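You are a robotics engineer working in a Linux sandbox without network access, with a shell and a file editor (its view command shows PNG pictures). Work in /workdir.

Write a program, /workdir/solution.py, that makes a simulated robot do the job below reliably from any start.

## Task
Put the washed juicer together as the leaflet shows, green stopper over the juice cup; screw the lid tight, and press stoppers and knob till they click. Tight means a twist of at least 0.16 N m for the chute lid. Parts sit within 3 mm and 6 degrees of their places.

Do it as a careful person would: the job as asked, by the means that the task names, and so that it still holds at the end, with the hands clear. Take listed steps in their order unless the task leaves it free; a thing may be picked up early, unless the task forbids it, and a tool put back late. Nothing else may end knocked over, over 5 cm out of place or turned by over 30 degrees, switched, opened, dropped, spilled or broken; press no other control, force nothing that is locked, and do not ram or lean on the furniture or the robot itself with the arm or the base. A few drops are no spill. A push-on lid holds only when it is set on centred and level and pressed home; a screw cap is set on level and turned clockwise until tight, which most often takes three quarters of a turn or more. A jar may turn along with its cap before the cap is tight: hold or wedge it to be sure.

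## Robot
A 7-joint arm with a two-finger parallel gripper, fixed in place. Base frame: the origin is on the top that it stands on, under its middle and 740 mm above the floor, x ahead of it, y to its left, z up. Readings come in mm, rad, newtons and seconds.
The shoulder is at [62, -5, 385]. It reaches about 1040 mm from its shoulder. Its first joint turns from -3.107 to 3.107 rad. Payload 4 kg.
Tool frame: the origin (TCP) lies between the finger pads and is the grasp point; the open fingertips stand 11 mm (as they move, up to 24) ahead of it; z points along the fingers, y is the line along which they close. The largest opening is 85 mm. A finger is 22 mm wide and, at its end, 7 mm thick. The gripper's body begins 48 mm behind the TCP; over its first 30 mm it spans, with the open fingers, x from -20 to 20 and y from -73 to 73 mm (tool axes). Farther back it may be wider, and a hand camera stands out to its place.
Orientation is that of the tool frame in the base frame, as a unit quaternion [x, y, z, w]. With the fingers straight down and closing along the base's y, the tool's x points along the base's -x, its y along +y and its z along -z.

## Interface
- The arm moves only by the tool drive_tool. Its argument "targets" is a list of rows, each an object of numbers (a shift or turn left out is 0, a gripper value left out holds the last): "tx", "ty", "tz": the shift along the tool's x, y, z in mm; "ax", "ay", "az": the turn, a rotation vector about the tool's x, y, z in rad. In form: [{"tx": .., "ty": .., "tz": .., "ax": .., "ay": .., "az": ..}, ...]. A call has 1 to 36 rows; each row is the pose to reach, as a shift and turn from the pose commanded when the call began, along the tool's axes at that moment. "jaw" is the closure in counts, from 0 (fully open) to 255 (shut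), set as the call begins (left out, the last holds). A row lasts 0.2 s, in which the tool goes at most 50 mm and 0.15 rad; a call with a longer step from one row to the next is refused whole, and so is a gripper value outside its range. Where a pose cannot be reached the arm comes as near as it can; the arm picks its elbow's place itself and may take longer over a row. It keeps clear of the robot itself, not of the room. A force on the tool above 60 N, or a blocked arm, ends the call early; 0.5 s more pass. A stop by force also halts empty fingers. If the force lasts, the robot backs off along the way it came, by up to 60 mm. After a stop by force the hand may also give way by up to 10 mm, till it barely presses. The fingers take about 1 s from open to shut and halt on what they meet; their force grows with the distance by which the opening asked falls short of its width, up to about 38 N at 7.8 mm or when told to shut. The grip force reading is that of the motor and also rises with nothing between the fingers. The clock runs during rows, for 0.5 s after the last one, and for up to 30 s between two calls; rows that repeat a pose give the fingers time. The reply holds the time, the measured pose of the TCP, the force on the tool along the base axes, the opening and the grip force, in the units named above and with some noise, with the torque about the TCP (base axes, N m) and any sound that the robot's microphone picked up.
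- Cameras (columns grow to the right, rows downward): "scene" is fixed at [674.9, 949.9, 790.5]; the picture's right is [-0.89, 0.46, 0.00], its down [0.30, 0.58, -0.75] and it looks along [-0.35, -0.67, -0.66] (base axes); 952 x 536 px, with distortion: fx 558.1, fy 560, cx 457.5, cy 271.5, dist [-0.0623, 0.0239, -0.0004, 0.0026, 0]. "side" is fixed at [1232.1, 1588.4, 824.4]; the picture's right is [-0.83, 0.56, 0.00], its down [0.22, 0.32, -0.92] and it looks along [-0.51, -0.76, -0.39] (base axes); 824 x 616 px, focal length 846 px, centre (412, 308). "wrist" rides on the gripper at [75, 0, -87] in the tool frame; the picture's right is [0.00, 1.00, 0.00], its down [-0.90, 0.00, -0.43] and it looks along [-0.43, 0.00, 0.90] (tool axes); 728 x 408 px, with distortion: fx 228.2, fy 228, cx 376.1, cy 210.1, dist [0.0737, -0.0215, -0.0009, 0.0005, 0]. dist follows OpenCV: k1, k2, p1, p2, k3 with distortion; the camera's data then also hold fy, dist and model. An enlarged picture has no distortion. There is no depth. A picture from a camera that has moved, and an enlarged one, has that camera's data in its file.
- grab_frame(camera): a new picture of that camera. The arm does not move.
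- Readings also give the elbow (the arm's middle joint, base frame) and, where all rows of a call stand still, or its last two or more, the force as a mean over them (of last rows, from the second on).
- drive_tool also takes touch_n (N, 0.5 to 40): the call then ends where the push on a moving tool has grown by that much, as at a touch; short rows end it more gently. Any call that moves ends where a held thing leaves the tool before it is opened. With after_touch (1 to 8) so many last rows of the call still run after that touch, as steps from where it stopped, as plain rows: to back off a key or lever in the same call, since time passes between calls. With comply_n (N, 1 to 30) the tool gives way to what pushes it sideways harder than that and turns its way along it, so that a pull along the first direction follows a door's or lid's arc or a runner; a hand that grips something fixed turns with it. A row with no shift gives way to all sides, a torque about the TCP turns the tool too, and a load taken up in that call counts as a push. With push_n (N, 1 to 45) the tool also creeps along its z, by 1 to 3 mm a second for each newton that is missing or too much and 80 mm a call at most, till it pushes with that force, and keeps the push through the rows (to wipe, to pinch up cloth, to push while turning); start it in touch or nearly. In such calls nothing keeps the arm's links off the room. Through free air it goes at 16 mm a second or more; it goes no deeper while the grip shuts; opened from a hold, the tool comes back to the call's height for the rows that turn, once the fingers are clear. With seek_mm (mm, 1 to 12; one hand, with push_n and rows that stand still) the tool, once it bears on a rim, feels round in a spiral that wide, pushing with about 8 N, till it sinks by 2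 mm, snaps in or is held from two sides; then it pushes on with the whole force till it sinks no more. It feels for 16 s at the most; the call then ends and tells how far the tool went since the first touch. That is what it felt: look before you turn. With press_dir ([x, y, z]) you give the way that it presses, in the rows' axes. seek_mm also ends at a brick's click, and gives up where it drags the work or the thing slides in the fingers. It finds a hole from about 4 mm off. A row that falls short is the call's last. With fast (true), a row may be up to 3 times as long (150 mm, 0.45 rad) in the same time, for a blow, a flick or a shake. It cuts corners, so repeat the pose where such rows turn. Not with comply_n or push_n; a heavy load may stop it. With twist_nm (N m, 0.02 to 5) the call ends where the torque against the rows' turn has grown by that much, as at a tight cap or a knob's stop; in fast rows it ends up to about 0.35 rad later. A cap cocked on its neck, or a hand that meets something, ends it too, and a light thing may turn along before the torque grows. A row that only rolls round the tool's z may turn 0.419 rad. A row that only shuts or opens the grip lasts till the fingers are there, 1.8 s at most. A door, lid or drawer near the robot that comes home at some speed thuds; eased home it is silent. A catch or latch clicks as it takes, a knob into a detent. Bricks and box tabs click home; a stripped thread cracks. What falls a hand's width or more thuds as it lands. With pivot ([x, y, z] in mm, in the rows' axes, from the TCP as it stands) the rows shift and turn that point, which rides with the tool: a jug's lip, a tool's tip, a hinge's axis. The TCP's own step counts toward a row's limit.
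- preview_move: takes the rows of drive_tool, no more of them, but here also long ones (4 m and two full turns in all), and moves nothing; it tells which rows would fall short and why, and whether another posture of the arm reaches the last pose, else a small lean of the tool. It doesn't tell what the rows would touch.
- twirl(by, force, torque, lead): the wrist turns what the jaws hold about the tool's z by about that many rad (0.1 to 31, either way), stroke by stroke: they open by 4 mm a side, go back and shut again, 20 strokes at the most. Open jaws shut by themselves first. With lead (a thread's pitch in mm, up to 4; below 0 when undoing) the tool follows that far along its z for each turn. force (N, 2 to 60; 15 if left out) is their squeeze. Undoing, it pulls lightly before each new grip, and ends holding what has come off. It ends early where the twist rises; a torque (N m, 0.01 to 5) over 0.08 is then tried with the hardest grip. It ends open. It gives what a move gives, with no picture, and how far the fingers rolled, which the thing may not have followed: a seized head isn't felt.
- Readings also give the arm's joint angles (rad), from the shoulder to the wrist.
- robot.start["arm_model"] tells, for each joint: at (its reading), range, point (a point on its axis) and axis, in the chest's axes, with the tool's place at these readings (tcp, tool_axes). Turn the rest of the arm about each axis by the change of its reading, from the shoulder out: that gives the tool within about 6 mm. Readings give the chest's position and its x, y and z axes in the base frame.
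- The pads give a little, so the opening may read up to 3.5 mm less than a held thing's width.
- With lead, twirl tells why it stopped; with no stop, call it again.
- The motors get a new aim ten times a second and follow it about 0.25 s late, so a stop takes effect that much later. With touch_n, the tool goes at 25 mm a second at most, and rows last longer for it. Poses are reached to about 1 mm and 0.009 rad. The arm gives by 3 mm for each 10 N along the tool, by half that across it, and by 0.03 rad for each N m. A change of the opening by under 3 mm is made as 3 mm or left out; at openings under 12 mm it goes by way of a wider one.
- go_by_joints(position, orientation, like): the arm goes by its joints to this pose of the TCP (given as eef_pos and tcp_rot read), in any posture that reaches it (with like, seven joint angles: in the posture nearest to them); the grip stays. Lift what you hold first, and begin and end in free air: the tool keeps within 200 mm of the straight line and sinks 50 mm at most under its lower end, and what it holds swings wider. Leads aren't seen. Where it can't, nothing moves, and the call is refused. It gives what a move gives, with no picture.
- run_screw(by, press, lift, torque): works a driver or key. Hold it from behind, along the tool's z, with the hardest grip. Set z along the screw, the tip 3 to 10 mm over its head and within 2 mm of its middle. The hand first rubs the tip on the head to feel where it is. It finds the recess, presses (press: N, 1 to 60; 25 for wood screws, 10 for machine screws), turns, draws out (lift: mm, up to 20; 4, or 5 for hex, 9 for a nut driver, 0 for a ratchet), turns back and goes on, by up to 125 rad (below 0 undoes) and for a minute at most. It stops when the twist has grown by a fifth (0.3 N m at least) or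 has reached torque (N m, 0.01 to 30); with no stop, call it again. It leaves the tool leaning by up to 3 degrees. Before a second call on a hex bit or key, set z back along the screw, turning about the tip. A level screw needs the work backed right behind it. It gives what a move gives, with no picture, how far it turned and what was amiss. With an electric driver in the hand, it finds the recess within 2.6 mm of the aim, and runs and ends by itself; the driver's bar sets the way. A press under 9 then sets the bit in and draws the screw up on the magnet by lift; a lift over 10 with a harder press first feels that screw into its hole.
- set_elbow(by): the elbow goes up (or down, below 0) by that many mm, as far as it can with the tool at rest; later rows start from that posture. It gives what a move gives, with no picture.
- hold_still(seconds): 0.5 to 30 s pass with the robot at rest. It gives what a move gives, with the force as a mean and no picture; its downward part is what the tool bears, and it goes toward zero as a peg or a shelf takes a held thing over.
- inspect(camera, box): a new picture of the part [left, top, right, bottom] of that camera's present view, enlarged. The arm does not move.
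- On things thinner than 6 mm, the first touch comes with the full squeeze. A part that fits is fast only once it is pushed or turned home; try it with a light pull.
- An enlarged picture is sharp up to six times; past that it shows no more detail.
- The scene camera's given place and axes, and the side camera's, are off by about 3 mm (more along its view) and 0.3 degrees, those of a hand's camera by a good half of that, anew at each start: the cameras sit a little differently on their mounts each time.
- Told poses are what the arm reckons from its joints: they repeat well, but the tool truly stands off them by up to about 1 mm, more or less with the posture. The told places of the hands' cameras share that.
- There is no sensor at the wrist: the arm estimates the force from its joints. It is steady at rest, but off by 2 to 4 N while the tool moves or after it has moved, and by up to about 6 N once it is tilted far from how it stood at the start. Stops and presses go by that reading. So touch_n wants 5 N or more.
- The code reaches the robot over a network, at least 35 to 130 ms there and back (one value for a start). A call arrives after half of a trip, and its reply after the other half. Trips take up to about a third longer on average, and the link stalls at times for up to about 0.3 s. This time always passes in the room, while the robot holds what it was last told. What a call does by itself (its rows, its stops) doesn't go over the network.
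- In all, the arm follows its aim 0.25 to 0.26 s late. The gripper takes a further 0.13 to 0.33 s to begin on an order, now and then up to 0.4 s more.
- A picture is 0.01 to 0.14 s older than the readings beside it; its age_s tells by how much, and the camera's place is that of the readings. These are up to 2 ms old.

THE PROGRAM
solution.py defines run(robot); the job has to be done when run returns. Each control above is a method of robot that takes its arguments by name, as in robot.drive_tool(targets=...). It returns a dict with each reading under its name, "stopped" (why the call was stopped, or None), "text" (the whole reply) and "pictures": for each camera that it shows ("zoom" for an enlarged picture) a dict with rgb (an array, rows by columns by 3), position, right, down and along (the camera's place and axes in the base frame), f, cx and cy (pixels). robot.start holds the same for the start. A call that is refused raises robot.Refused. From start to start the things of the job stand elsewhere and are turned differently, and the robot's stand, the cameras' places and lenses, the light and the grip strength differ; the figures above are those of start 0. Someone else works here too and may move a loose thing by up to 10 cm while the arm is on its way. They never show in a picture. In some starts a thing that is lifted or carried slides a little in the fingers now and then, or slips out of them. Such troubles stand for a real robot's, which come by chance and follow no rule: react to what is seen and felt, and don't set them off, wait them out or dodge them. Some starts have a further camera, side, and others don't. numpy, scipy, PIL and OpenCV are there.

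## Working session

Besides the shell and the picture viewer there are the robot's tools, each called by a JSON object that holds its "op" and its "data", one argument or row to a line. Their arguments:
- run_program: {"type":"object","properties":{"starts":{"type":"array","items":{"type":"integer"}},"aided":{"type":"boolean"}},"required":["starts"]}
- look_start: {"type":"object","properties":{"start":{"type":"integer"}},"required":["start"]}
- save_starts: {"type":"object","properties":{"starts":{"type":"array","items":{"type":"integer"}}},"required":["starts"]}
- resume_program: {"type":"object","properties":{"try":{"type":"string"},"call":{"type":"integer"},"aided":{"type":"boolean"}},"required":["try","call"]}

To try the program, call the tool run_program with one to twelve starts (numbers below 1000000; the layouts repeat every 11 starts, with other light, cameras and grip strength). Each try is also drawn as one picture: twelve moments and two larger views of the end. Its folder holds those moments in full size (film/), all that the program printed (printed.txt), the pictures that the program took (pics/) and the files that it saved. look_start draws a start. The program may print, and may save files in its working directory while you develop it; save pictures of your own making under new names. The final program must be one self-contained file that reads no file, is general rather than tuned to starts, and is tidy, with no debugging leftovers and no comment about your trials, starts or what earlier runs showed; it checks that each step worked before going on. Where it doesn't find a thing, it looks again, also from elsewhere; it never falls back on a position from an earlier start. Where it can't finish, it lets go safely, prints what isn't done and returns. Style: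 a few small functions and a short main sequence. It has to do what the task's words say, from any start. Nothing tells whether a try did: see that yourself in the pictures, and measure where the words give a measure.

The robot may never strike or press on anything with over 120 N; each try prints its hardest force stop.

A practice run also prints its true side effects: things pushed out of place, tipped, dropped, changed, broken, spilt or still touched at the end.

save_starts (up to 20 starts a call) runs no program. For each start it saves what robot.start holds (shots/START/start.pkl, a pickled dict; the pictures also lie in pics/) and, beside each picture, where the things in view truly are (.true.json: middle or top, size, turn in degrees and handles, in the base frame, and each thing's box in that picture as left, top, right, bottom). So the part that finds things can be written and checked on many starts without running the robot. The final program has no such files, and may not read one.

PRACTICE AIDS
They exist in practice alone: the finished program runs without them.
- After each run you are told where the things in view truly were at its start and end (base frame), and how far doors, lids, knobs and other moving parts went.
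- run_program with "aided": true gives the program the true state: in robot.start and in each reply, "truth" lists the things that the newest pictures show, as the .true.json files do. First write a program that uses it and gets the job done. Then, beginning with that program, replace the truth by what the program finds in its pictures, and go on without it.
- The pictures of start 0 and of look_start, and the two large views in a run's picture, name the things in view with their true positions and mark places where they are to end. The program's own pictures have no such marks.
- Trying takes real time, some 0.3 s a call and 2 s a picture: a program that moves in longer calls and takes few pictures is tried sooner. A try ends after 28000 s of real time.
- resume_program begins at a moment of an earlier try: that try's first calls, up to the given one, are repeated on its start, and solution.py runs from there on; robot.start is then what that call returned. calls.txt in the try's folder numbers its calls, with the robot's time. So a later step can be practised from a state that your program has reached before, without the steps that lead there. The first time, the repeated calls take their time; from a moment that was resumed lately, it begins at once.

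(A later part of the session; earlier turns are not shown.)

View /workdir/runs/023_start63/film.png

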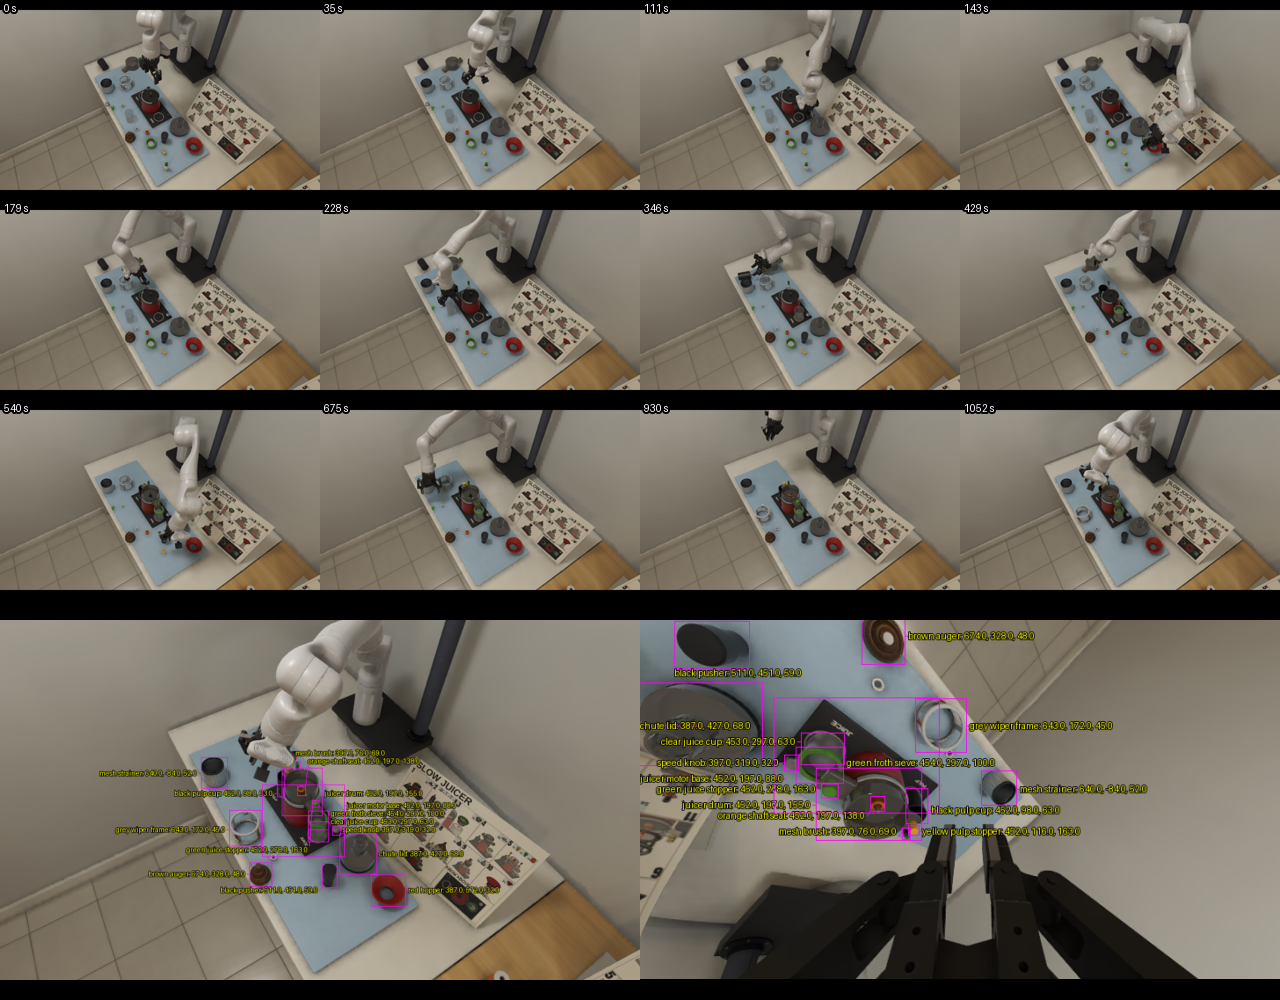

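```bash
cd /workdir; wc -l src/*.py
```

```text
   87 src/10_geometry.py
  190 src/20_shapes.py
  146 src/30_vision.py
  220 src/40_arm.py
  175 src/50_world.py
  159 src/60_fit.py
  168 src/70_look.py
  139 src/75_grasp.py
  147 src/80_handle.py
   99 src/85_finish.py
   51 src/90_main.py
 1581 total
```

```bash
cd /workdir; cat src/10_geometry.py src/20_shapes.py
```

```text
"""Puts the slow juicer together in the order of its leaflet. Lengths are in mm, angles in rad."""
import re
from contextlib import suppress
from dataclasses import dataclass
from functools import cache, cached_property, reduce
from itertools import accumulate

import cv2
import numpy as np
from scipy import ndimage
from scipy.optimize import least_squares
from scipy.spatial.transform import Rotation

# ---------------------------------------------------------------- poses (4 x 4 matrices, single or stacked)

X, Y, Z = np.eye(3)


class Trouble(Exception):
    """A step did not work out."""


def pose(turn=(0, 0, 0), at=(0, 0, 0)):
    """The pose with this rotation vector and place."""
    turn, at = np.broadcast_arrays(np.asarray(turn, float), np.asarray(at, float))
    result = np.zeros(turn.shape[:-1] + (4, 4))
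    result[..., :3, :3] = Rotation.from_rotvec(turn.reshape(-1, 3).copy()).as_matrix().reshape(turn.shape + (3,))
    result[..., :3, 3], result[..., 3, 3] = at, 1
    return result


def about(axis, angle):
    x, y, z = axis
    cross, angle = np.array([[0, -z, y, 0], [z, 0, -x, 0], [-y, x, 0, 0], [0, 0, 0, 0]]), np.asarray(angle)[..., None, None]
    return np.eye(4) + np.sin(angle) * cross + (1 - np.cos(angle)) * (cross @ cross)


def shift(offset):
    result = np.tile(np.eye(4), np.shape(offset)[:-1] + (1, 1))
    result[..., :3, 3] = offset
    return result


def place_of(frame):
    return frame[..., :3, 3]


def axis_of(frame):
    return frame[..., :3, 2]


def turn_of(frame):
    return Rotation.from_matrix(frame[..., :3, :3]).as_rotvec()


def carry(frame, points):
    """Points given in a frame, in the axes that the frame is given in."""
    return points @ np.swapaxes(frame[..., :3, :3], -1, -2) + (frame[..., None, :3, 3] if frame.ndim > 2 else frame[:3, 3])


def length(vectors):
    return np.sqrt(np.einsum("...i,...i", vectors, vectors))


def unit(vectors):
    return vectors / np.maximum(length(vectors), 1e-9)[..., None]


def angle_between(a, b):
    return np.arccos(np.clip(np.sum(a * b, -1), -1, 1))


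def combinations(*values):
    return [grid.ravel() for grid in np.meshgrid(*values, indexing="ij")]


def full_turn(count):
    return np.arange(count) * 2 * np.pi / count


def box_distance(points, low, high):
    outside = np.maximum(np.subtract(low, points), np.subtract(points, high))
    return length(np.maximum(outside, 0)) + np.minimum(reduce(np.maximum, np.moveaxis(outside, -1, 0)), 0)


inverse = np.linalg.inv


# ---------------------------------------------------------------- shapes

class Lathe:
    """A solid of revolution. Its outline runs out along the bottom and up the outside, as (radius, height) corners.

    A word among the corners names the colour of the faces from there on."""

    def __init__(self, *outline, at=(0, 0)):
        corners, self.colours, colour = [], [], None
        for entry in outline:
            if isinstance(entry, str):
                colour = entry
            else:
                self.colours += [colour] if corners else []
                corners.append(entry)
        self.colours.append(colour)
        self.start = np.array(corners, float)
        self.step = np.roll(self.start, -1, 0) - self.start
        self.normal = unit(self.step[:, ::-1] * [1, -1])
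        self.at = np.array([*at, 0.0])
        self.radius, self.top = self.start.max(0)
        self.corners = self.points(np.repeat(self.start, 24, 0), np.tile(full_turn(24), len(self.start)))

    @cached_property
    def depth_map(self):
        """Signed distance to the surface over radius and height, in half millimetres, with 80 mm around it."""
        filled = np.zeros((int(2 * self.top) + 321, int(2 * self.radius) + 161), np.uint8)
        cv2.fillPoly(filled, [np.round((self.start + [0, 80]) * 2).astype(np.int32)], 1)
        return (ndimage.distance_transform_edt(1 - filled) - ndimage.distance_transform_edt(filled)) / 2

    def distance(self, points):
        x, y, z = np.moveaxis(points - self.at, -1, 0)
        rows, columns = self.depth_map.shape
        return self.depth_map[np.clip(2 * z + 160.5, 0, rows - 1).astype(int), np.minimum(2 * np.hypot(x, y) + 0.5, columns - 1).astype(int)]

    def points(self, outline, angles):
        """The points at these places of the outline and these angles round the axis."""
        return np.c_[outline[:, 0] * np.cos(angles), outline[:, 0] * np.sin(angles), outline[:, 1]] + self.at

    def hides(self, points, eye):
        """Which points the solid hides from an eye."""
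        origin, ray = points - self.at, unit(eye - points)
        rise = np.where(abs(self.step[:, 1]) < 0.01, 0.01, self.step[:, 1])
        slope = self.step[:, 0] / rise
        reach, growth = self.start[:, 0] + slope * (origin[:, 2:] - self.start[:, 1]), slope * ray[:, 2:]
        a = np.sum(ray[:, :2] ** 2, 1)[:, None] - growth ** 2 + 1e-12
        b = np.sum(ray[:, :2] * origin[:, :2], 1)[:, None] - reach * growth
        square = b ** 2 - a * (np.sum(origin[:, :2] ** 2, 1)[:, None] - reach ** 2)
        root = np.sqrt(np.maximum(square, 0))
        runs = np.stack([root - b, -root - b]) / a
        share = (origin[:, 2:] + runs * ray[:, 2:] - self.start[:, 1]) / rise
        return np.any((square > 0) & (runs > 0.5) & (share >= 0) & (share <= 1), (0, 2))

    def rims(self, eye, spacing):
        """Points, tangents and weights along the circles at the corners. Mere creases count less than outlines."""
        counts = np.where(self.start[:, 0] > 0, np.ceil(2 * np.pi * self.start[:, 0] / spacing), 0).astype(int)
        corner = np.repeat(np.arange(len(counts)), counts)
        angles = np.concatenate([full_turn(count) for count in counts if count])
        points = self.points(self.start[corner], angles)
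        faces_eye = [np.sum((self.points(self.normal[face], angles) - self.at) * (eye - points), 1) > 0 for face in (corner - 1, corner)]
        painted = np.array(self.colours) != np.roll(self.colours, 1)
        bend = 1 - np.sum(self.normal * np.roll(self.normal, 1, 0), 1)
        weights = np.where((faces_eye[0] != faces_eye[1]) | painted[corner], 1.0, 0.4 * np.minimum(bend[corner], 1))
        front = faces_eye[0] | faces_eye[1]
        return points[front], np.c_[-np.sin(angles), np.cos(angles), 0 * angles][front], weights[front]

    def limbs(self, eye, spacing):
        """Points, tangents and weights along the lines where the outer faces turn away from an eye."""
        x, y, z = eye - self.at
        cosine = (self.start[:, 0] + self.step[:, 0] / np.maximum(self.step[:, 1], 1e-6) * (z - self.start[:, 1])) / (np.hypot(x, y) + 1e-6)
        counts = np.where((self.step[:, 1] > 2) & (abs(cosine) < 1), np.ceil(length(self.step) / spacing), 0).astype(int)
        face = np.tile(np.repeat(np.arange(len(counts)), counts), 2)
        shares = np.tile(np.concatenate([(np.arange(count) + 0.5) / max(count, 1) for count in counts]), 2)
        angles = np.arctan2(y, x) + np.arccos(cosine[face]) * np.repeat([1, -1], counts.sum())
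        points = self.points(self.start[face] + shares[:, None] * self.step[face] + 0.03 * self.normal[face], angles)
        return points, unit(self.points(self.step[face], angles) - self.at), np.ones(len(face))

    def skin(self, spacing):
        """Points spread evenly over the surface, their normals and their colours."""
        areas = 2 * np.pi * (self.start[:, 0] + self.step[:, 0] / 2) * length(self.step)
        edges = np.r_[0, np.cumsum(areas)]
        marks = np.arange(spacing ** 2 / 2, edges[-1], spacing ** 2)
        face = np.searchsorted(edges, marks) - 1
        angles = np.arange(len(face)) * np.pi * (3 - np.sqrt(5))
        outline = self.start[face] + ((marks - edges[face]) / areas[face])[:, None] * self.step[face]
        return self.points(outline + 0.03 * self.normal[face], angles), self.points(self.normal[face], angles) - self.at, np.array(self.colours)[face]


class Box:
    def __init__(self, low, high):
        self.low, self.high, self.corners = low, high, np.transpose(combinations(*zip(low, high)))

    def distance(self, points):
        return box_distance(points, self.low, self.high)


class Shape:
    """Lathes that stand side by side on one frame; bulk holds further solids that only count as obstacles."""

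    def __init__(self, *lathes, bulk=()):
        self.lathes, self.solids = lathes, (*lathes, *bulk)
        self.round = not any(lathe.at.any() for lathe in lathes[1:])
        self.radius, self.height = lathes[0].radius, max(lathe.top for lathe in lathes)
        self.corners = np.vstack([solid.corners for solid in self.solids])
        self.middle = lathes[0].at + Z * self.height / 2
        self.size = length(self.corners - self.middle).max()

    @cached_property
    def colour(self):
        """The most vivid of its colours."""
        return max(self.lathes[0].colours, key=lambda colour: np.hypot(*COLOURS[colour][0][:2]))

    @cached_property
    def core(self):
        """The part of the shape that is the same all round."""
        return self if self.round else Shape(self.lathes[0])

    def distance(self, points):
        return np.min([solid.distance(points) for solid in self.solids], 0)

    def hides(self, points, eye):
        return np.any([lathe.hides(points, eye) for lathe in self.lathes], 0)

    def edges(self, eye):
        """The points, tangents and weights of the edges that an eye sees, all in the shape's own frame."""
        pieces = [kind(eye, np.sqrt(self.size) * 0.6) for lathe in self.lathes for kind in (lathe.rims, lathe.limbs)]
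        points, tangents, weights = (np.concatenate(column) for column in zip(*pieces))
        seen = ~self.hides(points, eye)
        return points[seen], tangents[seen], weights[seen]

    @cached_property
    def skin(self):
        return [np.concatenate(column) for column in zip(*(lathe.skin(np.sqrt(self.radius * self.height) / 4) for lathe in self.lathes))]

    def patches(self, eye):
        """The points of the surface that an eye sees well, and their colours."""
        points, normals, colours = self.skin
        facing = np.sum(normals * unit(eye - points), 1) > 0.3
        points, colours = points[facing], colours[facing]
        seen = ~self.hides(points, eye)
        return points[seen], colours[seen]


def cup_shape(colour):
    return Shape(Lathe(colour, (0, 0), (27, 0), (28, 1), (29.7, 85), (27.7, 85), (26, 3), (0, 3)))


def stopper_shape(colour):
    return Shape(Lathe(colour, (0, 0), (3.5, 0), (5, 1.5), (5, 12.5), (7, 12.5), (9, 14.5), (9, 25), (7, 27), (0, 27)))


def socket(colour, x):
    return Lathe(colour, (5.1, 22), (9.5, 22), (9.5, 34), (6.8, 34), (5.1, 32.5), at=(x, 0))


def cup_ring(x):
    return Lathe("grey", (28.8, 8), (32.4, 8), (32.4, 12.2), (30.2, 12.2), (28.8, 10.2), at=(x, 0))


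BASE = Shape(Lathe("red", (0, 8), (61, 8), (57.3, 110), "black", (57.1, 115.7), "grey", (57.1, 126.5), (54.7, 126.5), (52.7, 123.5),
                   (52.7, 115.7), "black", (5, 115.7), "metal", (5, 146), (2.8, 152), (0, 152)),
             cup_ring(100), cup_ring(-100),
             Lathe("grey", (10.6, 8), (14, 8), (14, 35.7), (12, 35.7), (10.6, 33.8), at=(-122, 55)),
             Lathe("metal", (0, 8), (4.3, 8), (4.3, 21), (2.9, 23.8), (0, 23.8), at=(122, 55)),
             bulk=[Box((-145, -75, 0), (145, 75, 8))])
STAND = Shape(Lathe("white", (5.5, 0), (10, 0), (10, 10), (7, 10), (5.5, 8.5)))
KNOB = Shape(Lathe("metal", (0, 15), (4.3, 15), (4.3, 1.5), (5.8, 0), (11.9, 0), (12.8, 1), (12.8, 14), (12.3, 14.5), (11.2, 18.7), (0, 18.9)))
BRUSH = Shape(Lathe("white", (0, 0), (8.5, 0), (10, 1.5), (10, 50), (5, 68), "green", (8, 68), (8, 96), (0, 96)))
SIEVE = Shape(Lathe("metal", (0, 0), (21, 0), (21, 2.5), (25.7, 20), "green", (29.8, 20), (29.8, 30), (23.8, 30), (22.9, 29), (22.9, 20),
                    "metal", (18.5, 2), (0, 2)))
DRUM = Shape(Lathe("smoke", (12.2, 0), (51.8, 0), (51.8, 55), (48.9, 55), (48.9, 3), (12.2, 3)), socket("green", 81), socket("yellow", -81),
             bulk=[Box((50, -18, 2), (94, 18, 22)), Box((-94, -18, 2), (-50, 18, 22))])
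SEAL = Shape(Lathe("orange", (7.3, 0), (10.2, 0), (11.7, 1.5), (11.7, 18.5), (10.2, 20), (7.3, 20), (5.7, 18.4), (5.7, 1.6)))
WIPER = Shape(Lathe("grey", (39.8, 53), (46.4, 53), (46.4, 64.8), (45.1, 66), (41.5, 66), (39.8, 64.3)),
              Lathe("grey", (39.5, 0), (47.5, 0), (47.5, 7.8), (46.2, 9), (41.4, 9), (39.5, 7.2)),
              bulk=[Lathe((40, 9), (47.5, 9), (47.5, 52), (40, 52))])
STRAINER = Shape(Lathe("black", (12.7, 0), (37.5, 0), (37.5, 3), "metal", (38, 4), (38, 70), "black", (38.7, 70), (38.7, 79), (36.3, 79),
                       (34.6, 77), (35.8, 3), (12.7, 3)))
AUGER = Shape(Lathe("brown", (0, 20), (7, 20), (7, 0), (29, 0), (32.7, 4), (28, 21), (9.5, 52), (8.9, 53), (8.9, 70.3), (7, 72), (0, 72)),
              bulk=[Lathe((0, 21), (30, 21), (15, 53.5), (0, 53.5))])
LID = Shape(Lathe("black", (52.3, 0), (55.5, 0), (55.5, 13), "smoke", (54.3, 13), (54.3, 45), (22.3, 45), (22.3, 85), (20, 85), (20, 112),
                  (17, 112), (17, 42), (52.3, 42)))
HOPPER = Shape(Lathe("red", (20.6, 0), (23.5, 0), (23.5, 17), (47.8, 40), (43.3, 40), (20.6, 18.3)))
PUSHER = Shape(Lathe("black", (0, 0), (13.8, 0), (16, 2.2), (16, 56), (20, 56), (20, 91.5), (17.5, 94), (0, 94)))

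SHAPES = {  # large and plain ones first: what has been found can no longer be mistaken for something else
    "base": BASE, "hopper": HOPPER, "lid": LID, "drum": DRUM, "strainer": STRAINER, "pulp cup": cup_shape("black"), "pusher": PUSHER,
    "auger": AUGER, "wiper": WIPER, "sieve": SIEVE, "brush": BRUSH, "seal": SEAL, "green stopper": stopper_shape("green"),
    "yellow stopper": stopper_shape("yellow"), "juice cup": cup_shape("clear"), "stand": STAND, "other stand": STAND, "knob": KNOB}
```

```bash
cd /workdir; cat src/30_vision.py src/40_arm.py
```

```text
# ---------------------------------------------------------------- pictures

MAT_COLOUR = np.array([135, 153, 165])
COLOURS = {  # the usual log(red / green), log(blue / green) and log(brightness / the mat's), and how much they vary
    "black": ((-0.03, 0.03, -1.2), (0.15, 0.15, 0.45)), "smoke": ((0, -0.03, -0.62), (0.08, 0.08, 0.25)),
    "grey": ((-0.01, 0, -0.2), (0.06, 0.06, 0.5)), "white": ((-0.02, -0.01, 0), (0.06, 0.06, 0.45)),
    "metal": ((-0.04, 0.01, -0.1), (0.09, 0.09, 0.6)), "clear": ((-0.07, 0.03, -0.1), (0.12, 0.12, 0.35)),
    "green": ((-0.4, -0.65, -0.3), (0.2, 0.33, 0.7)), "yellow": ((0.18, -0.9, -0.1), (0.14, 0.35, 0.6)),
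    "orange": ((0.52, -0.5, -0.1), (0.18, 0.24, 0.6)), "red": ((1.1, -0.08, -0.4), (0.38, 0.2, 0.6)),
    "brown": ((0.28, -0.25, -0.8), (0.14, 0.17, 0.45))}


def likeness(tones, colours):
    """How much each tone looks like the colour named, from 0 to 1."""
    usual, spread = np.moveaxis(np.array([COLOURS[colour] for colour in colours], np.float32).reshape(-1, 2, 3), 1, 0)
    return np.exp(-0.5 * np.sum(((tones - usual) / spread) ** 2, -1))


class View:
    """A picture without distortion and the pose of its camera. One from the hand's camera also knows the arm."""

    def __init__(self, picture, arm=None):
        self.rgb, self.f, self.centre = picture["rgb"], picture["f"], np.array([picture["cx"], picture["cy"]]) - 0.5
        if picture.get("dist") is not None:
            lens = np.array([[self.f, 0, picture["cx"]], [0, picture["fy"], picture["cy"]], [0, 0, 1]])
            self.rgb = cv2.undistort(self.rgb, lens, np.asarray(picture["dist"], float))
        axes = np.c_[picture["right"], picture["down"], picture["along"]]
        self.told = pose(Rotation.from_matrix(axes).as_rotvec(), picture["position"])
        self.arm, self.opening = arm, arm and arm.opening
        self.size = np.array(self.rgb.shape[1::-1])

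    @property
    def camera(self):
        return self.told @ self.arm.camera_error if self.arm else self.told

    def project(self, points):
        camera = self.camera
        seen = (points - place_of(camera)) @ camera[:3, :3]
        return self.centre + self.f * seen[..., :2] / np.maximum(seen[..., 2:], 1)

    def project_shifted(self, points, offsets, free):
        """The columns and rows of the points for each offset, and whether they lie in the free part of the picture."""
        camera = self.camera
        seen, moves = np.float32((points - place_of(camera)) @ camera[:3, :3]), np.float32(offsets @ camera[:3, :3])
        x, y, z = (moves[:, None, axis] + seen[:, axis] for axis in range(3))
        zoom = np.float32(self.f) / np.maximum(z, 1)
        x, y = x * zoom + np.float32(self.centre[0]), y * zoom + np.float32(self.centre[1])
        return x, y, lookup(self.unexplained(()) if free is None else free, x, y) > 0.5

    def unexplained(self, things):
        """The picture as ones, with zeros at its border and over these things."""
        free = np.zeros(self.rgb.shape[:2], np.float32)
        free[3:-3, 3:-3] = 1
        for thing in things:
            for solid in thing.shape.solids:
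                outline = cv2.convexHull(self.project(carry(thing.frame, solid.corners)).round().astype(np.int32))
                cv2.polylines(cv2.fillConvexPoly(free, outline, 0), [outline], True, 0, 5)
        return free

    def holds(self, pixels, margin=3):
        x, y = np.moveaxis(pixels, -1, 0)
        return (x > margin) & (y > margin) & (x < self.size[0] - 1 - margin) & (y < self.size[1] - 1 - margin)

    def scale(self, point):
        """Pixels per millimetre at a point."""
        return self.f / max((point - place_of(self.camera)) @ axis_of(self.camera), 30)

    def shows(self, points, others):
        """Which points neither the fingers nor the other things hide."""
        eye = place_of(self.camera)
        centres, radii = joined(finger_spheres(self.opening), mirrored([(5, y, tip_reach(self.opening) - 66, 26) for y in (10, 30, 50)]))
        centres = carry(self.told @ inverse(CAMERA), centres) - eye
        along = unit(points - eye) @ centres.T
        behind_hand = (np.sum(centres ** 2, 1) - along ** 2 < (radii + 1.5) ** 2) & (along < length(points - eye)[:, None] + 4)
        return ~behind_hand.any(1) & ~hidden_by(others, points, eye)

    def outline(self, thing, others):
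        """The thing's visible edge points in its own frame, the edges' normals in the picture, and weights."""
        points, tangents, weights = thing.shape.edges(carry(inverse(thing.frame), place_of(self.camera)))
        placed = carry(thing.frame, points)
        run = self.project(carry(thing.frame, points + tangents)) - self.project(placed)
        weights = weights * np.minimum(length(run) / self.scale(thing.middle), 1)
        seen = self.shows(placed, others)
        return points[seen], (unit(run)[:, ::-1] * [1, -1])[seen], weights[seen]

    @cached_property
    def smooth(self):
        """The picture with less grain, and with the colour cast taken out."""
        return cv2.GaussianBlur((self.rgb * self.arm.gains).astype(np.float32), (0, 0), 1.2)

    @cached_property
    def tones(self):
        red, green, blue = np.moveaxis(np.log(self.smooth + 8), -1, 0)
        return np.dstack([red - green, blue - green, np.maximum(np.max([red, green, blue], 0) - np.log(np.float32(MAT_COLOUR[2])), -1.4)])

    @cached_property
    def edge_distances(self):
        """The distance to the nearest edge, for eight directions of its normal, one picture below the other."""
        dx, dy = (cv2.Sobel(self.smooth, cv2.CV_32F, *order, scale=8) for order in ((1, 0), (0, 1)))
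        edges = cv2.Canny(dx.astype(np.int16), dy.astype(np.int16), 64, 128, L2gradient=True) > 0
        angles = np.arctan2(2 * np.sum(dx * dy, 2), np.sum(dx ** 2 - dy ** 2, 2)) / 2
        return np.vstack([cv2.distanceTransform(np.uint8(~edges | (abs(np.sin(angles - angle)) > 0.4)), cv2.DIST_L2, 3)
                          for angle in full_turn(8) / 2])


def hidden_by(things, points, eye):
    """Which points these things hide from an eye."""
    hidden, rays = np.zeros(len(points), bool), unit(points - eye)
    for thing in things:
        near = length(np.cross(rays, thing.middle - eye)) < thing.shape.size
        if near.any():
            own = inverse(thing.frame)
            hidden[near] |= thing.shape.hides(carry(own, points[near]), carry(own, eye))
    return hidden


def lookup(image, x, y):
    """The image's values at these columns and rows."""
    x_rows, y_rows = (np.resize(np.float32(values), (x.size // 1024 + 1, 1024)) for values in (x, y))
    values = cv2.remap(image, x_rows, y_rows, cv2.INTER_LINEAR)
    return values.reshape(-1, *image.shape[2:])[:x.size].reshape(x.shape + image.shape[2:])


def sample(image, pixels):
    return lookup(image, pixels[..., 0], pixels[..., 1])


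def find_mat(view):
    """The pose and the half sides of the blue mat in a picture of the whole table, or None."""
    red, _, blue = np.moveaxis(cv2.blur(view.rgb, (3, 3)) + 5.0, -1, 0)
    blueness = np.log(blue / red)
    mask = (blueness > np.median(blueness) + 0.2) & (blue > 0.5 * np.median(view.rgb))
    x, y = np.meshgrid(np.arange(-400, 1200, 4.0), np.arange(-1000, 1000, 4.0))
    seen = sample(mask.astype(np.float32), view.project(np.stack([x, y, np.full_like(x, MAT_TOP)], -1))) > 0.5
    seen = ndimage.binary_opening(seen, np.ones((5, 5)))
    labels, count = ndimage.label(ndimage.binary_dilation(seen, iterations=10))
    if not count:
        return None
    inside = seen & (labels == 1 + np.argmax(np.bincount(labels[seen])[1:]))
    middle, sides, angle = cv2.minAreaRect(np.c_[x[inside], y[inside]].astype(np.float32))
    mat = pose(Z * np.radians(angle + (90 if sides[1] > sides[0] else 0)), (*middle, 0))
    if carry(inverse(mat), SHOULDER)[1] < 0:
        mat = mat @ about(Z, np.pi)
    return mat, np.sort(sides)[::-1] / 2


# ---------------------------------------------------------------- the arm and the hand

SHOULDER, UPPER_ARM, FOREARM, HAND = np.array([60.0, 0.0, 385.0]), 420.9, 314.5, 309.6
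JOINT_LOW, JOINT_HIGH = np.array([[-3.0, -0.5, -3.0, 0.3, -3.0, -2.0, -3.0], [3.0, 2.1, 3.0, 2.5, 3.0, 2.0, 3.0]])
JOINT_AXES, JOINT_OFFSETS = np.array([Z, Y, -Z, Y, -Z, Y, -Z]), shift([SHOULDER, 0 * Z, 0 * Z, Z * UPPER_ARM, Z * FOREARM, 0 * Z, 0 * Z])
FLANGE = pose(Z * np.pi, Z * HAND)
POINTING_DOWN = about(Y, np.pi)
CAMERA = pose(at=(75, 0, -87.4)) @ about(Y, -0.445) @ about(Z, np.pi / 2)
FULLY_OPEN = 85.0
POLE = np.array([-15.0, 155.0])


def tip_reach(opening):
    """How far the fingertips stand ahead of the TCP: they swing forward as they close."""
    return 57.15 * np.sqrt(1 - (opening / 114.3 - 0.103) ** 2) - 32.8


def mirrored(spheres):
    spheres = np.vstack([spheres, np.array(spheres) * [1, -1, 1, 1]])
    return spheres[:, :3], spheres[:, 3]


def joined(*spheres):
    return [np.concatenate(column) for column in zip(*spheres)]


def finger_spheres(opening):
    """Centres and radii of spheres that fill the fingers and their links."""
    side, tip = opening / 2, tip_reach(opening)
    finger = [(x, side + 3.5, tip - back, 3.5) for x in (-7.5, 0, 7.5) for back in (3.5, 10, 17, 25, 34)]
    finger += [(x, side + out, tip - 1, 1) for x in (-10, 0, 10) for out in (1, 6)]
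    finger += [(x, side + 9, tip - back, 4.5) for x in (-3.5, 3.5) for back in (10.5, 20, 31)]
    finger += [(x, side + out, tip - back, 10) for x in (-6, 6) for out, back in ((10, 46), (21, 51))]
    finger += [(0, side * share + out, (tip - 51) * share - back, 17) for share, out, back in ((0.6, 35, 36), (0.2, 48, 70))]
    return mirrored(finger)


def hand_spheres(opening):
    """Spheres that fill the whole hand. Those behind the fingers include room to spare."""
    body = [(0, 0, -67, 20), (-42, 0, -100, 27), (55, 0, -115, 18), (0, 0, -275, 58), (0, 0, -HAND, 62)]
    body = np.array(body + [(0, 0, -back, 46) for back in (120, 155, 195, 235)])
    return joined(finger_spheres(opening), mirrored([(0, 18, -80, 23), (85, 8, -100, 26), (58, 22, -152, 30)]), (body[:, :3], body[:, 3]))


def joint_frames(joints):
    links = (offset @ about(axis, angle) for offset, axis, angle in zip(JOINT_OFFSETS, JOINT_AXES, np.moveaxis(joints, -1, 0)))
    return np.array(list(accumulate(links, np.matmul)))


def tool_pose(joints):
    return joint_frames(joints)[-1] @ FLANGE


def followed(joints, path):
    """The joint angles along a path of tool poses. The arm takes each step with the least motion of its joints."""
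    result = []
    for goal in np.repeat(path, 2, 0):
        frames = joint_frames(joints)
        tool, axes = frames[-1] @ FLANGE, np.einsum("nij,nj->ni", frames[:, :3, :3], JOINT_AXES)
        rates = np.c_[np.cross(axes, place_of(tool) - place_of(frames)) / 1000, axes]
        wanted = np.r_[(place_of(goal) - place_of(tool)) / 1000, turn_of(goal @ inverse(tool))]
        joints = joints + rates @ np.linalg.solve(rates.T @ rates + 1e-4 * np.eye(6), wanted)
        result.append(joints)
    return np.array(result[1::2])


def wrist_of(tools):
    """Where the wrist is, seen from the shoulder."""
    return place_of(tools) - axis_of(tools) * HAND - SHOULDER


def ball_joint(turn, sign):
    """The angles about z, y and z that make up a turn; the middle one has the given sign."""
    return (np.arctan2(sign * turn[..., 1, 2], sign * turn[..., 0, 2]), sign * np.arccos(np.clip(turn[..., 2, 2], -1, 1)),
            np.arctan2(sign * turn[..., 2, 1], -sign * turn[..., 2, 0]))


def postures(tools):
    """Six sets of joint angles for each tool pose: the elbow up or a little to either side, the wrist bent either way."""
    wrist = wrist_of(tools)
    span = length(wrist)
    elbow = np.arccos(np.clip((span ** 2 - UPPER_ARM ** 2 - FOREARM ** 2) / (2 * UPPER_ARM * FOREARM), -1, 1))
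    lean = np.arccos(wrist[:, 2] / span) - np.arctan2(FOREARM * np.sin(elbow), UPPER_ARM + FOREARM * np.cos(elbow))
    elbow_up, bend = about(Z, np.arctan2(wrist[:, 1], wrist[:, 0])) @ about(Y, lean), about(Y, elbow)
    options = []
    for swivel in (0, 0.4, -0.4):
        upper = pose(unit(wrist) * swivel) @ elbow_up
        first, second, third = ball_joint(upper, np.where(upper[:, 2, 0] > 0, -1, 1))
        rest = np.swapaxes(upper @ bend, 1, 2) @ tools @ about(Z, np.pi)
        for sign in (1, -1):
            fifth, sixth, seventh = ball_joint(rest, sign)
            options.append(np.c_[first, second, -third, elbow, -fifth, sixth, -seventh])
    return np.array(options)


def straight(start, end, steps):
    """Poses along the straight way from one pose to another, the last one included."""
    shares = np.arange(1, steps + 1)[:, None] / steps
    return shift(shares * (place_of(end) - place_of(start))) @ start @ pose(shares * turn_of(inverse(start) @ end))


def paced(path, step, turn):
    """A path cut into rows of at most this length and turn, which start and end gently."""
    efforts = np.maximum(length(np.diff(place_of(path), axis=0)) / step, length(turn_of(inverse(path[:-1]) @ path[1:])) / turn)
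    marks = np.r_[0, np.cumsum(efforts + 1e-9)]
    strides = np.ones(int(np.ceil(marks[-1] + (1.0 if marks[-1] > 2 else 0))))
    strides[[0, -1]] = 0.5
    positions = np.interp(np.cumsum(strides) / strides.sum() * marks[-1], marks, np.arange(len(path)))
    index = np.minimum(positions.astype(int), len(path) - 2)
    shares = (positions - index)[:, None]
    return (shift(shares * (place_of(path[index + 1]) - place_of(path[index]))) @ path[index]
            @ pose(shares * turn_of(inverse(path[index]) @ path[index + 1])))


class Arm:
    """The robot's calls in terms of poses in the base frame, with the latest readings."""

    def __init__(self, robot):
        self.robot = robot
        self.camera_error, self.gains = np.eye(4), np.ones(3)
        self.load = None  # the thing in the fingers, in the tool's frame
        self.clicks = 0
        self.read(robot.start)

    def read(self, reply):
        self.tool = pose(Rotation.from_quat(reply["tcp_rot"]).as_rotvec(), reply["eef_pos"])
        self.joints, self.elbow, self.opening = np.array(reply["joint angles"]), np.array(reply["elbow"]), reply["grip_width"]
        self.force, self.torque = np.array(reply["force"]), np.array(reply["torque"])
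        self.stopped = reply["stopped"]
        self.clicks += bool(re.search("heard.*(snap|click)", reply["text"]))

    def call(self, control, **arguments):
        try:
            self.read(getattr(self.robot, control)(**arguments))
        except self.robot.Refused as refusal:
            raise Trouble(f"{control} was refused: {refusal}") from None
        if self.load and "left the tool" in (self.stopped or ""):
            self.load = None
            raise Trouble("it slipped out of the fingers")

    @property
    def carried(self):
        """The thing in the fingers, in the base frame."""
        return self.load and Thing(self.load.shape, self.tool @ self.load.frame)

    def load_spheres(self):
        points = self.load.corners[::2] if self.load else np.zeros((0, 3))
        return points, np.full(len(points), 2.0)

    def rows(self, poses):
        steps = inverse(self.tool) @ poses
        return [dict(zip(("tx", "ty", "tz", "ax", "ay", "az"), row.tolist())) for row in np.c_[place_of(steps), turn_of(steps)]]

    def drive(self, poses, **options):
        """Sends the poses as rows, less than half a turn in each call, until they end or a call is stopped."""
        count = 1 + np.argmax(np.r_[length(turn_of(inverse(self.tool) @ poses[:36]))[1:] > 2.85, True])
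        self.call("drive_tool", targets=self.rows(poses[:count]), **options)
        if count < len(poses) and not self.stopped:
            self.drive(poses[count:], **options)

    def follow(self, path, **options):
        """Goes along a path through free air, briskly if the hand is empty, and comes to rest."""
        poses = paced(path, *((38, 0.12) if self.load else (70, 0.24)))
        self.drive(np.concatenate([poses, poses[-1:]]), fast=not self.load, **options)
        if self.stopped:
            raise Trouble(self.stopped)

    def glide(self, goal, step=25, **options):
        self.drive(paced(np.array([self.tool, goal]), step, 0.1), **options)

    def home_in(self, goal):
        """Goes to a pose nearby as exactly as the arm can, unless it meets something."""
        for allowed in (0.5, 0.8, 1.1):
            if self.miss(goal) > allowed:
                self.drive(np.concatenate([paced(np.array([self.tool, goal]), 25, 0.1), goal[None]]), touch_n=10)
                if self.stopped:
                    break

    def miss(self, goal):
        """How far the tool is from a pose, counting a turn by what it moves at 60 mm."""
        return length(place_of(goal) - place_of(self.tool)) + 60 * length(turn_of(inverse(self.tool) @ goal))

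    def set_jaw(self, opening):
        self.drive(self.tool[None], jaw=jaw_counts(opening))

    def raise_elbow(self):
        """Brings the elbow back over the line from the shoulder to the wrist if it has swung out."""
        if abs(np.cross(unit(wrist_of(self.tool) * [1, 1, 0]), self.elbow - SHOULDER)[2]) > 110:
            self.call("set_elbow", by=200)

    def go_by_joints(self, line):
        """Goes along a straight line of joint angles, in hops short enough to keep to it."""
        hops = int(np.max(abs(line[-1] - line[0]))) + 1
        for joints in np.linspace(line[0], line[-1], hops + 1)[1:]:
            tool = tool_pose(joints)
            self.call("go_by_joints", position=place_of(tool).tolist(), orientation=Rotation.from_matrix(tool[:3, :3]).as_quat().tolist(),
                      like=joints.tolist())
            if self.stopped:
                raise Trouble(self.stopped)

    def stand_clear(self):
        with suppress(Trouble):
            self.follow(np.array([self.tool, raised(self.tool, hand_spheres(self.opening), 400)]))

    def picture(self, points, zoom=6):
        """An enlarged picture from the hand's camera that holds these points."""
        lens = self.robot.start["pictures"]["wrist"]
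        seen = carry(inverse(self.tool @ CAMERA), points)
        pixels = seen[:, :2] / np.maximum(seen[:, 2:], 20) * lens["f"] + [lens["cx"], lens["cy"]]
        frame = np.array(lens["rgb"].shape[1::-1])
        half = frame / 2 * np.clip(np.max(np.ptp(np.clip(pixels, 0, frame), axis=0) / frame), 1 / zoom, 0.9)
        middle = np.clip((np.clip(pixels.min(0), 0, frame) + np.clip(pixels.max(0), 0, frame)) / 2, half, frame - half)
        reply = self.robot.inspect(camera="wrist", box=np.r_[middle - half, middle + half].round().astype(int).tolist())
        return View(reply["pictures"]["zoom"], self)


def jaw_counts(opening):
    return int(np.clip(round(255 * (1 - opening / FULLY_OPEN)), 0, 255))
```

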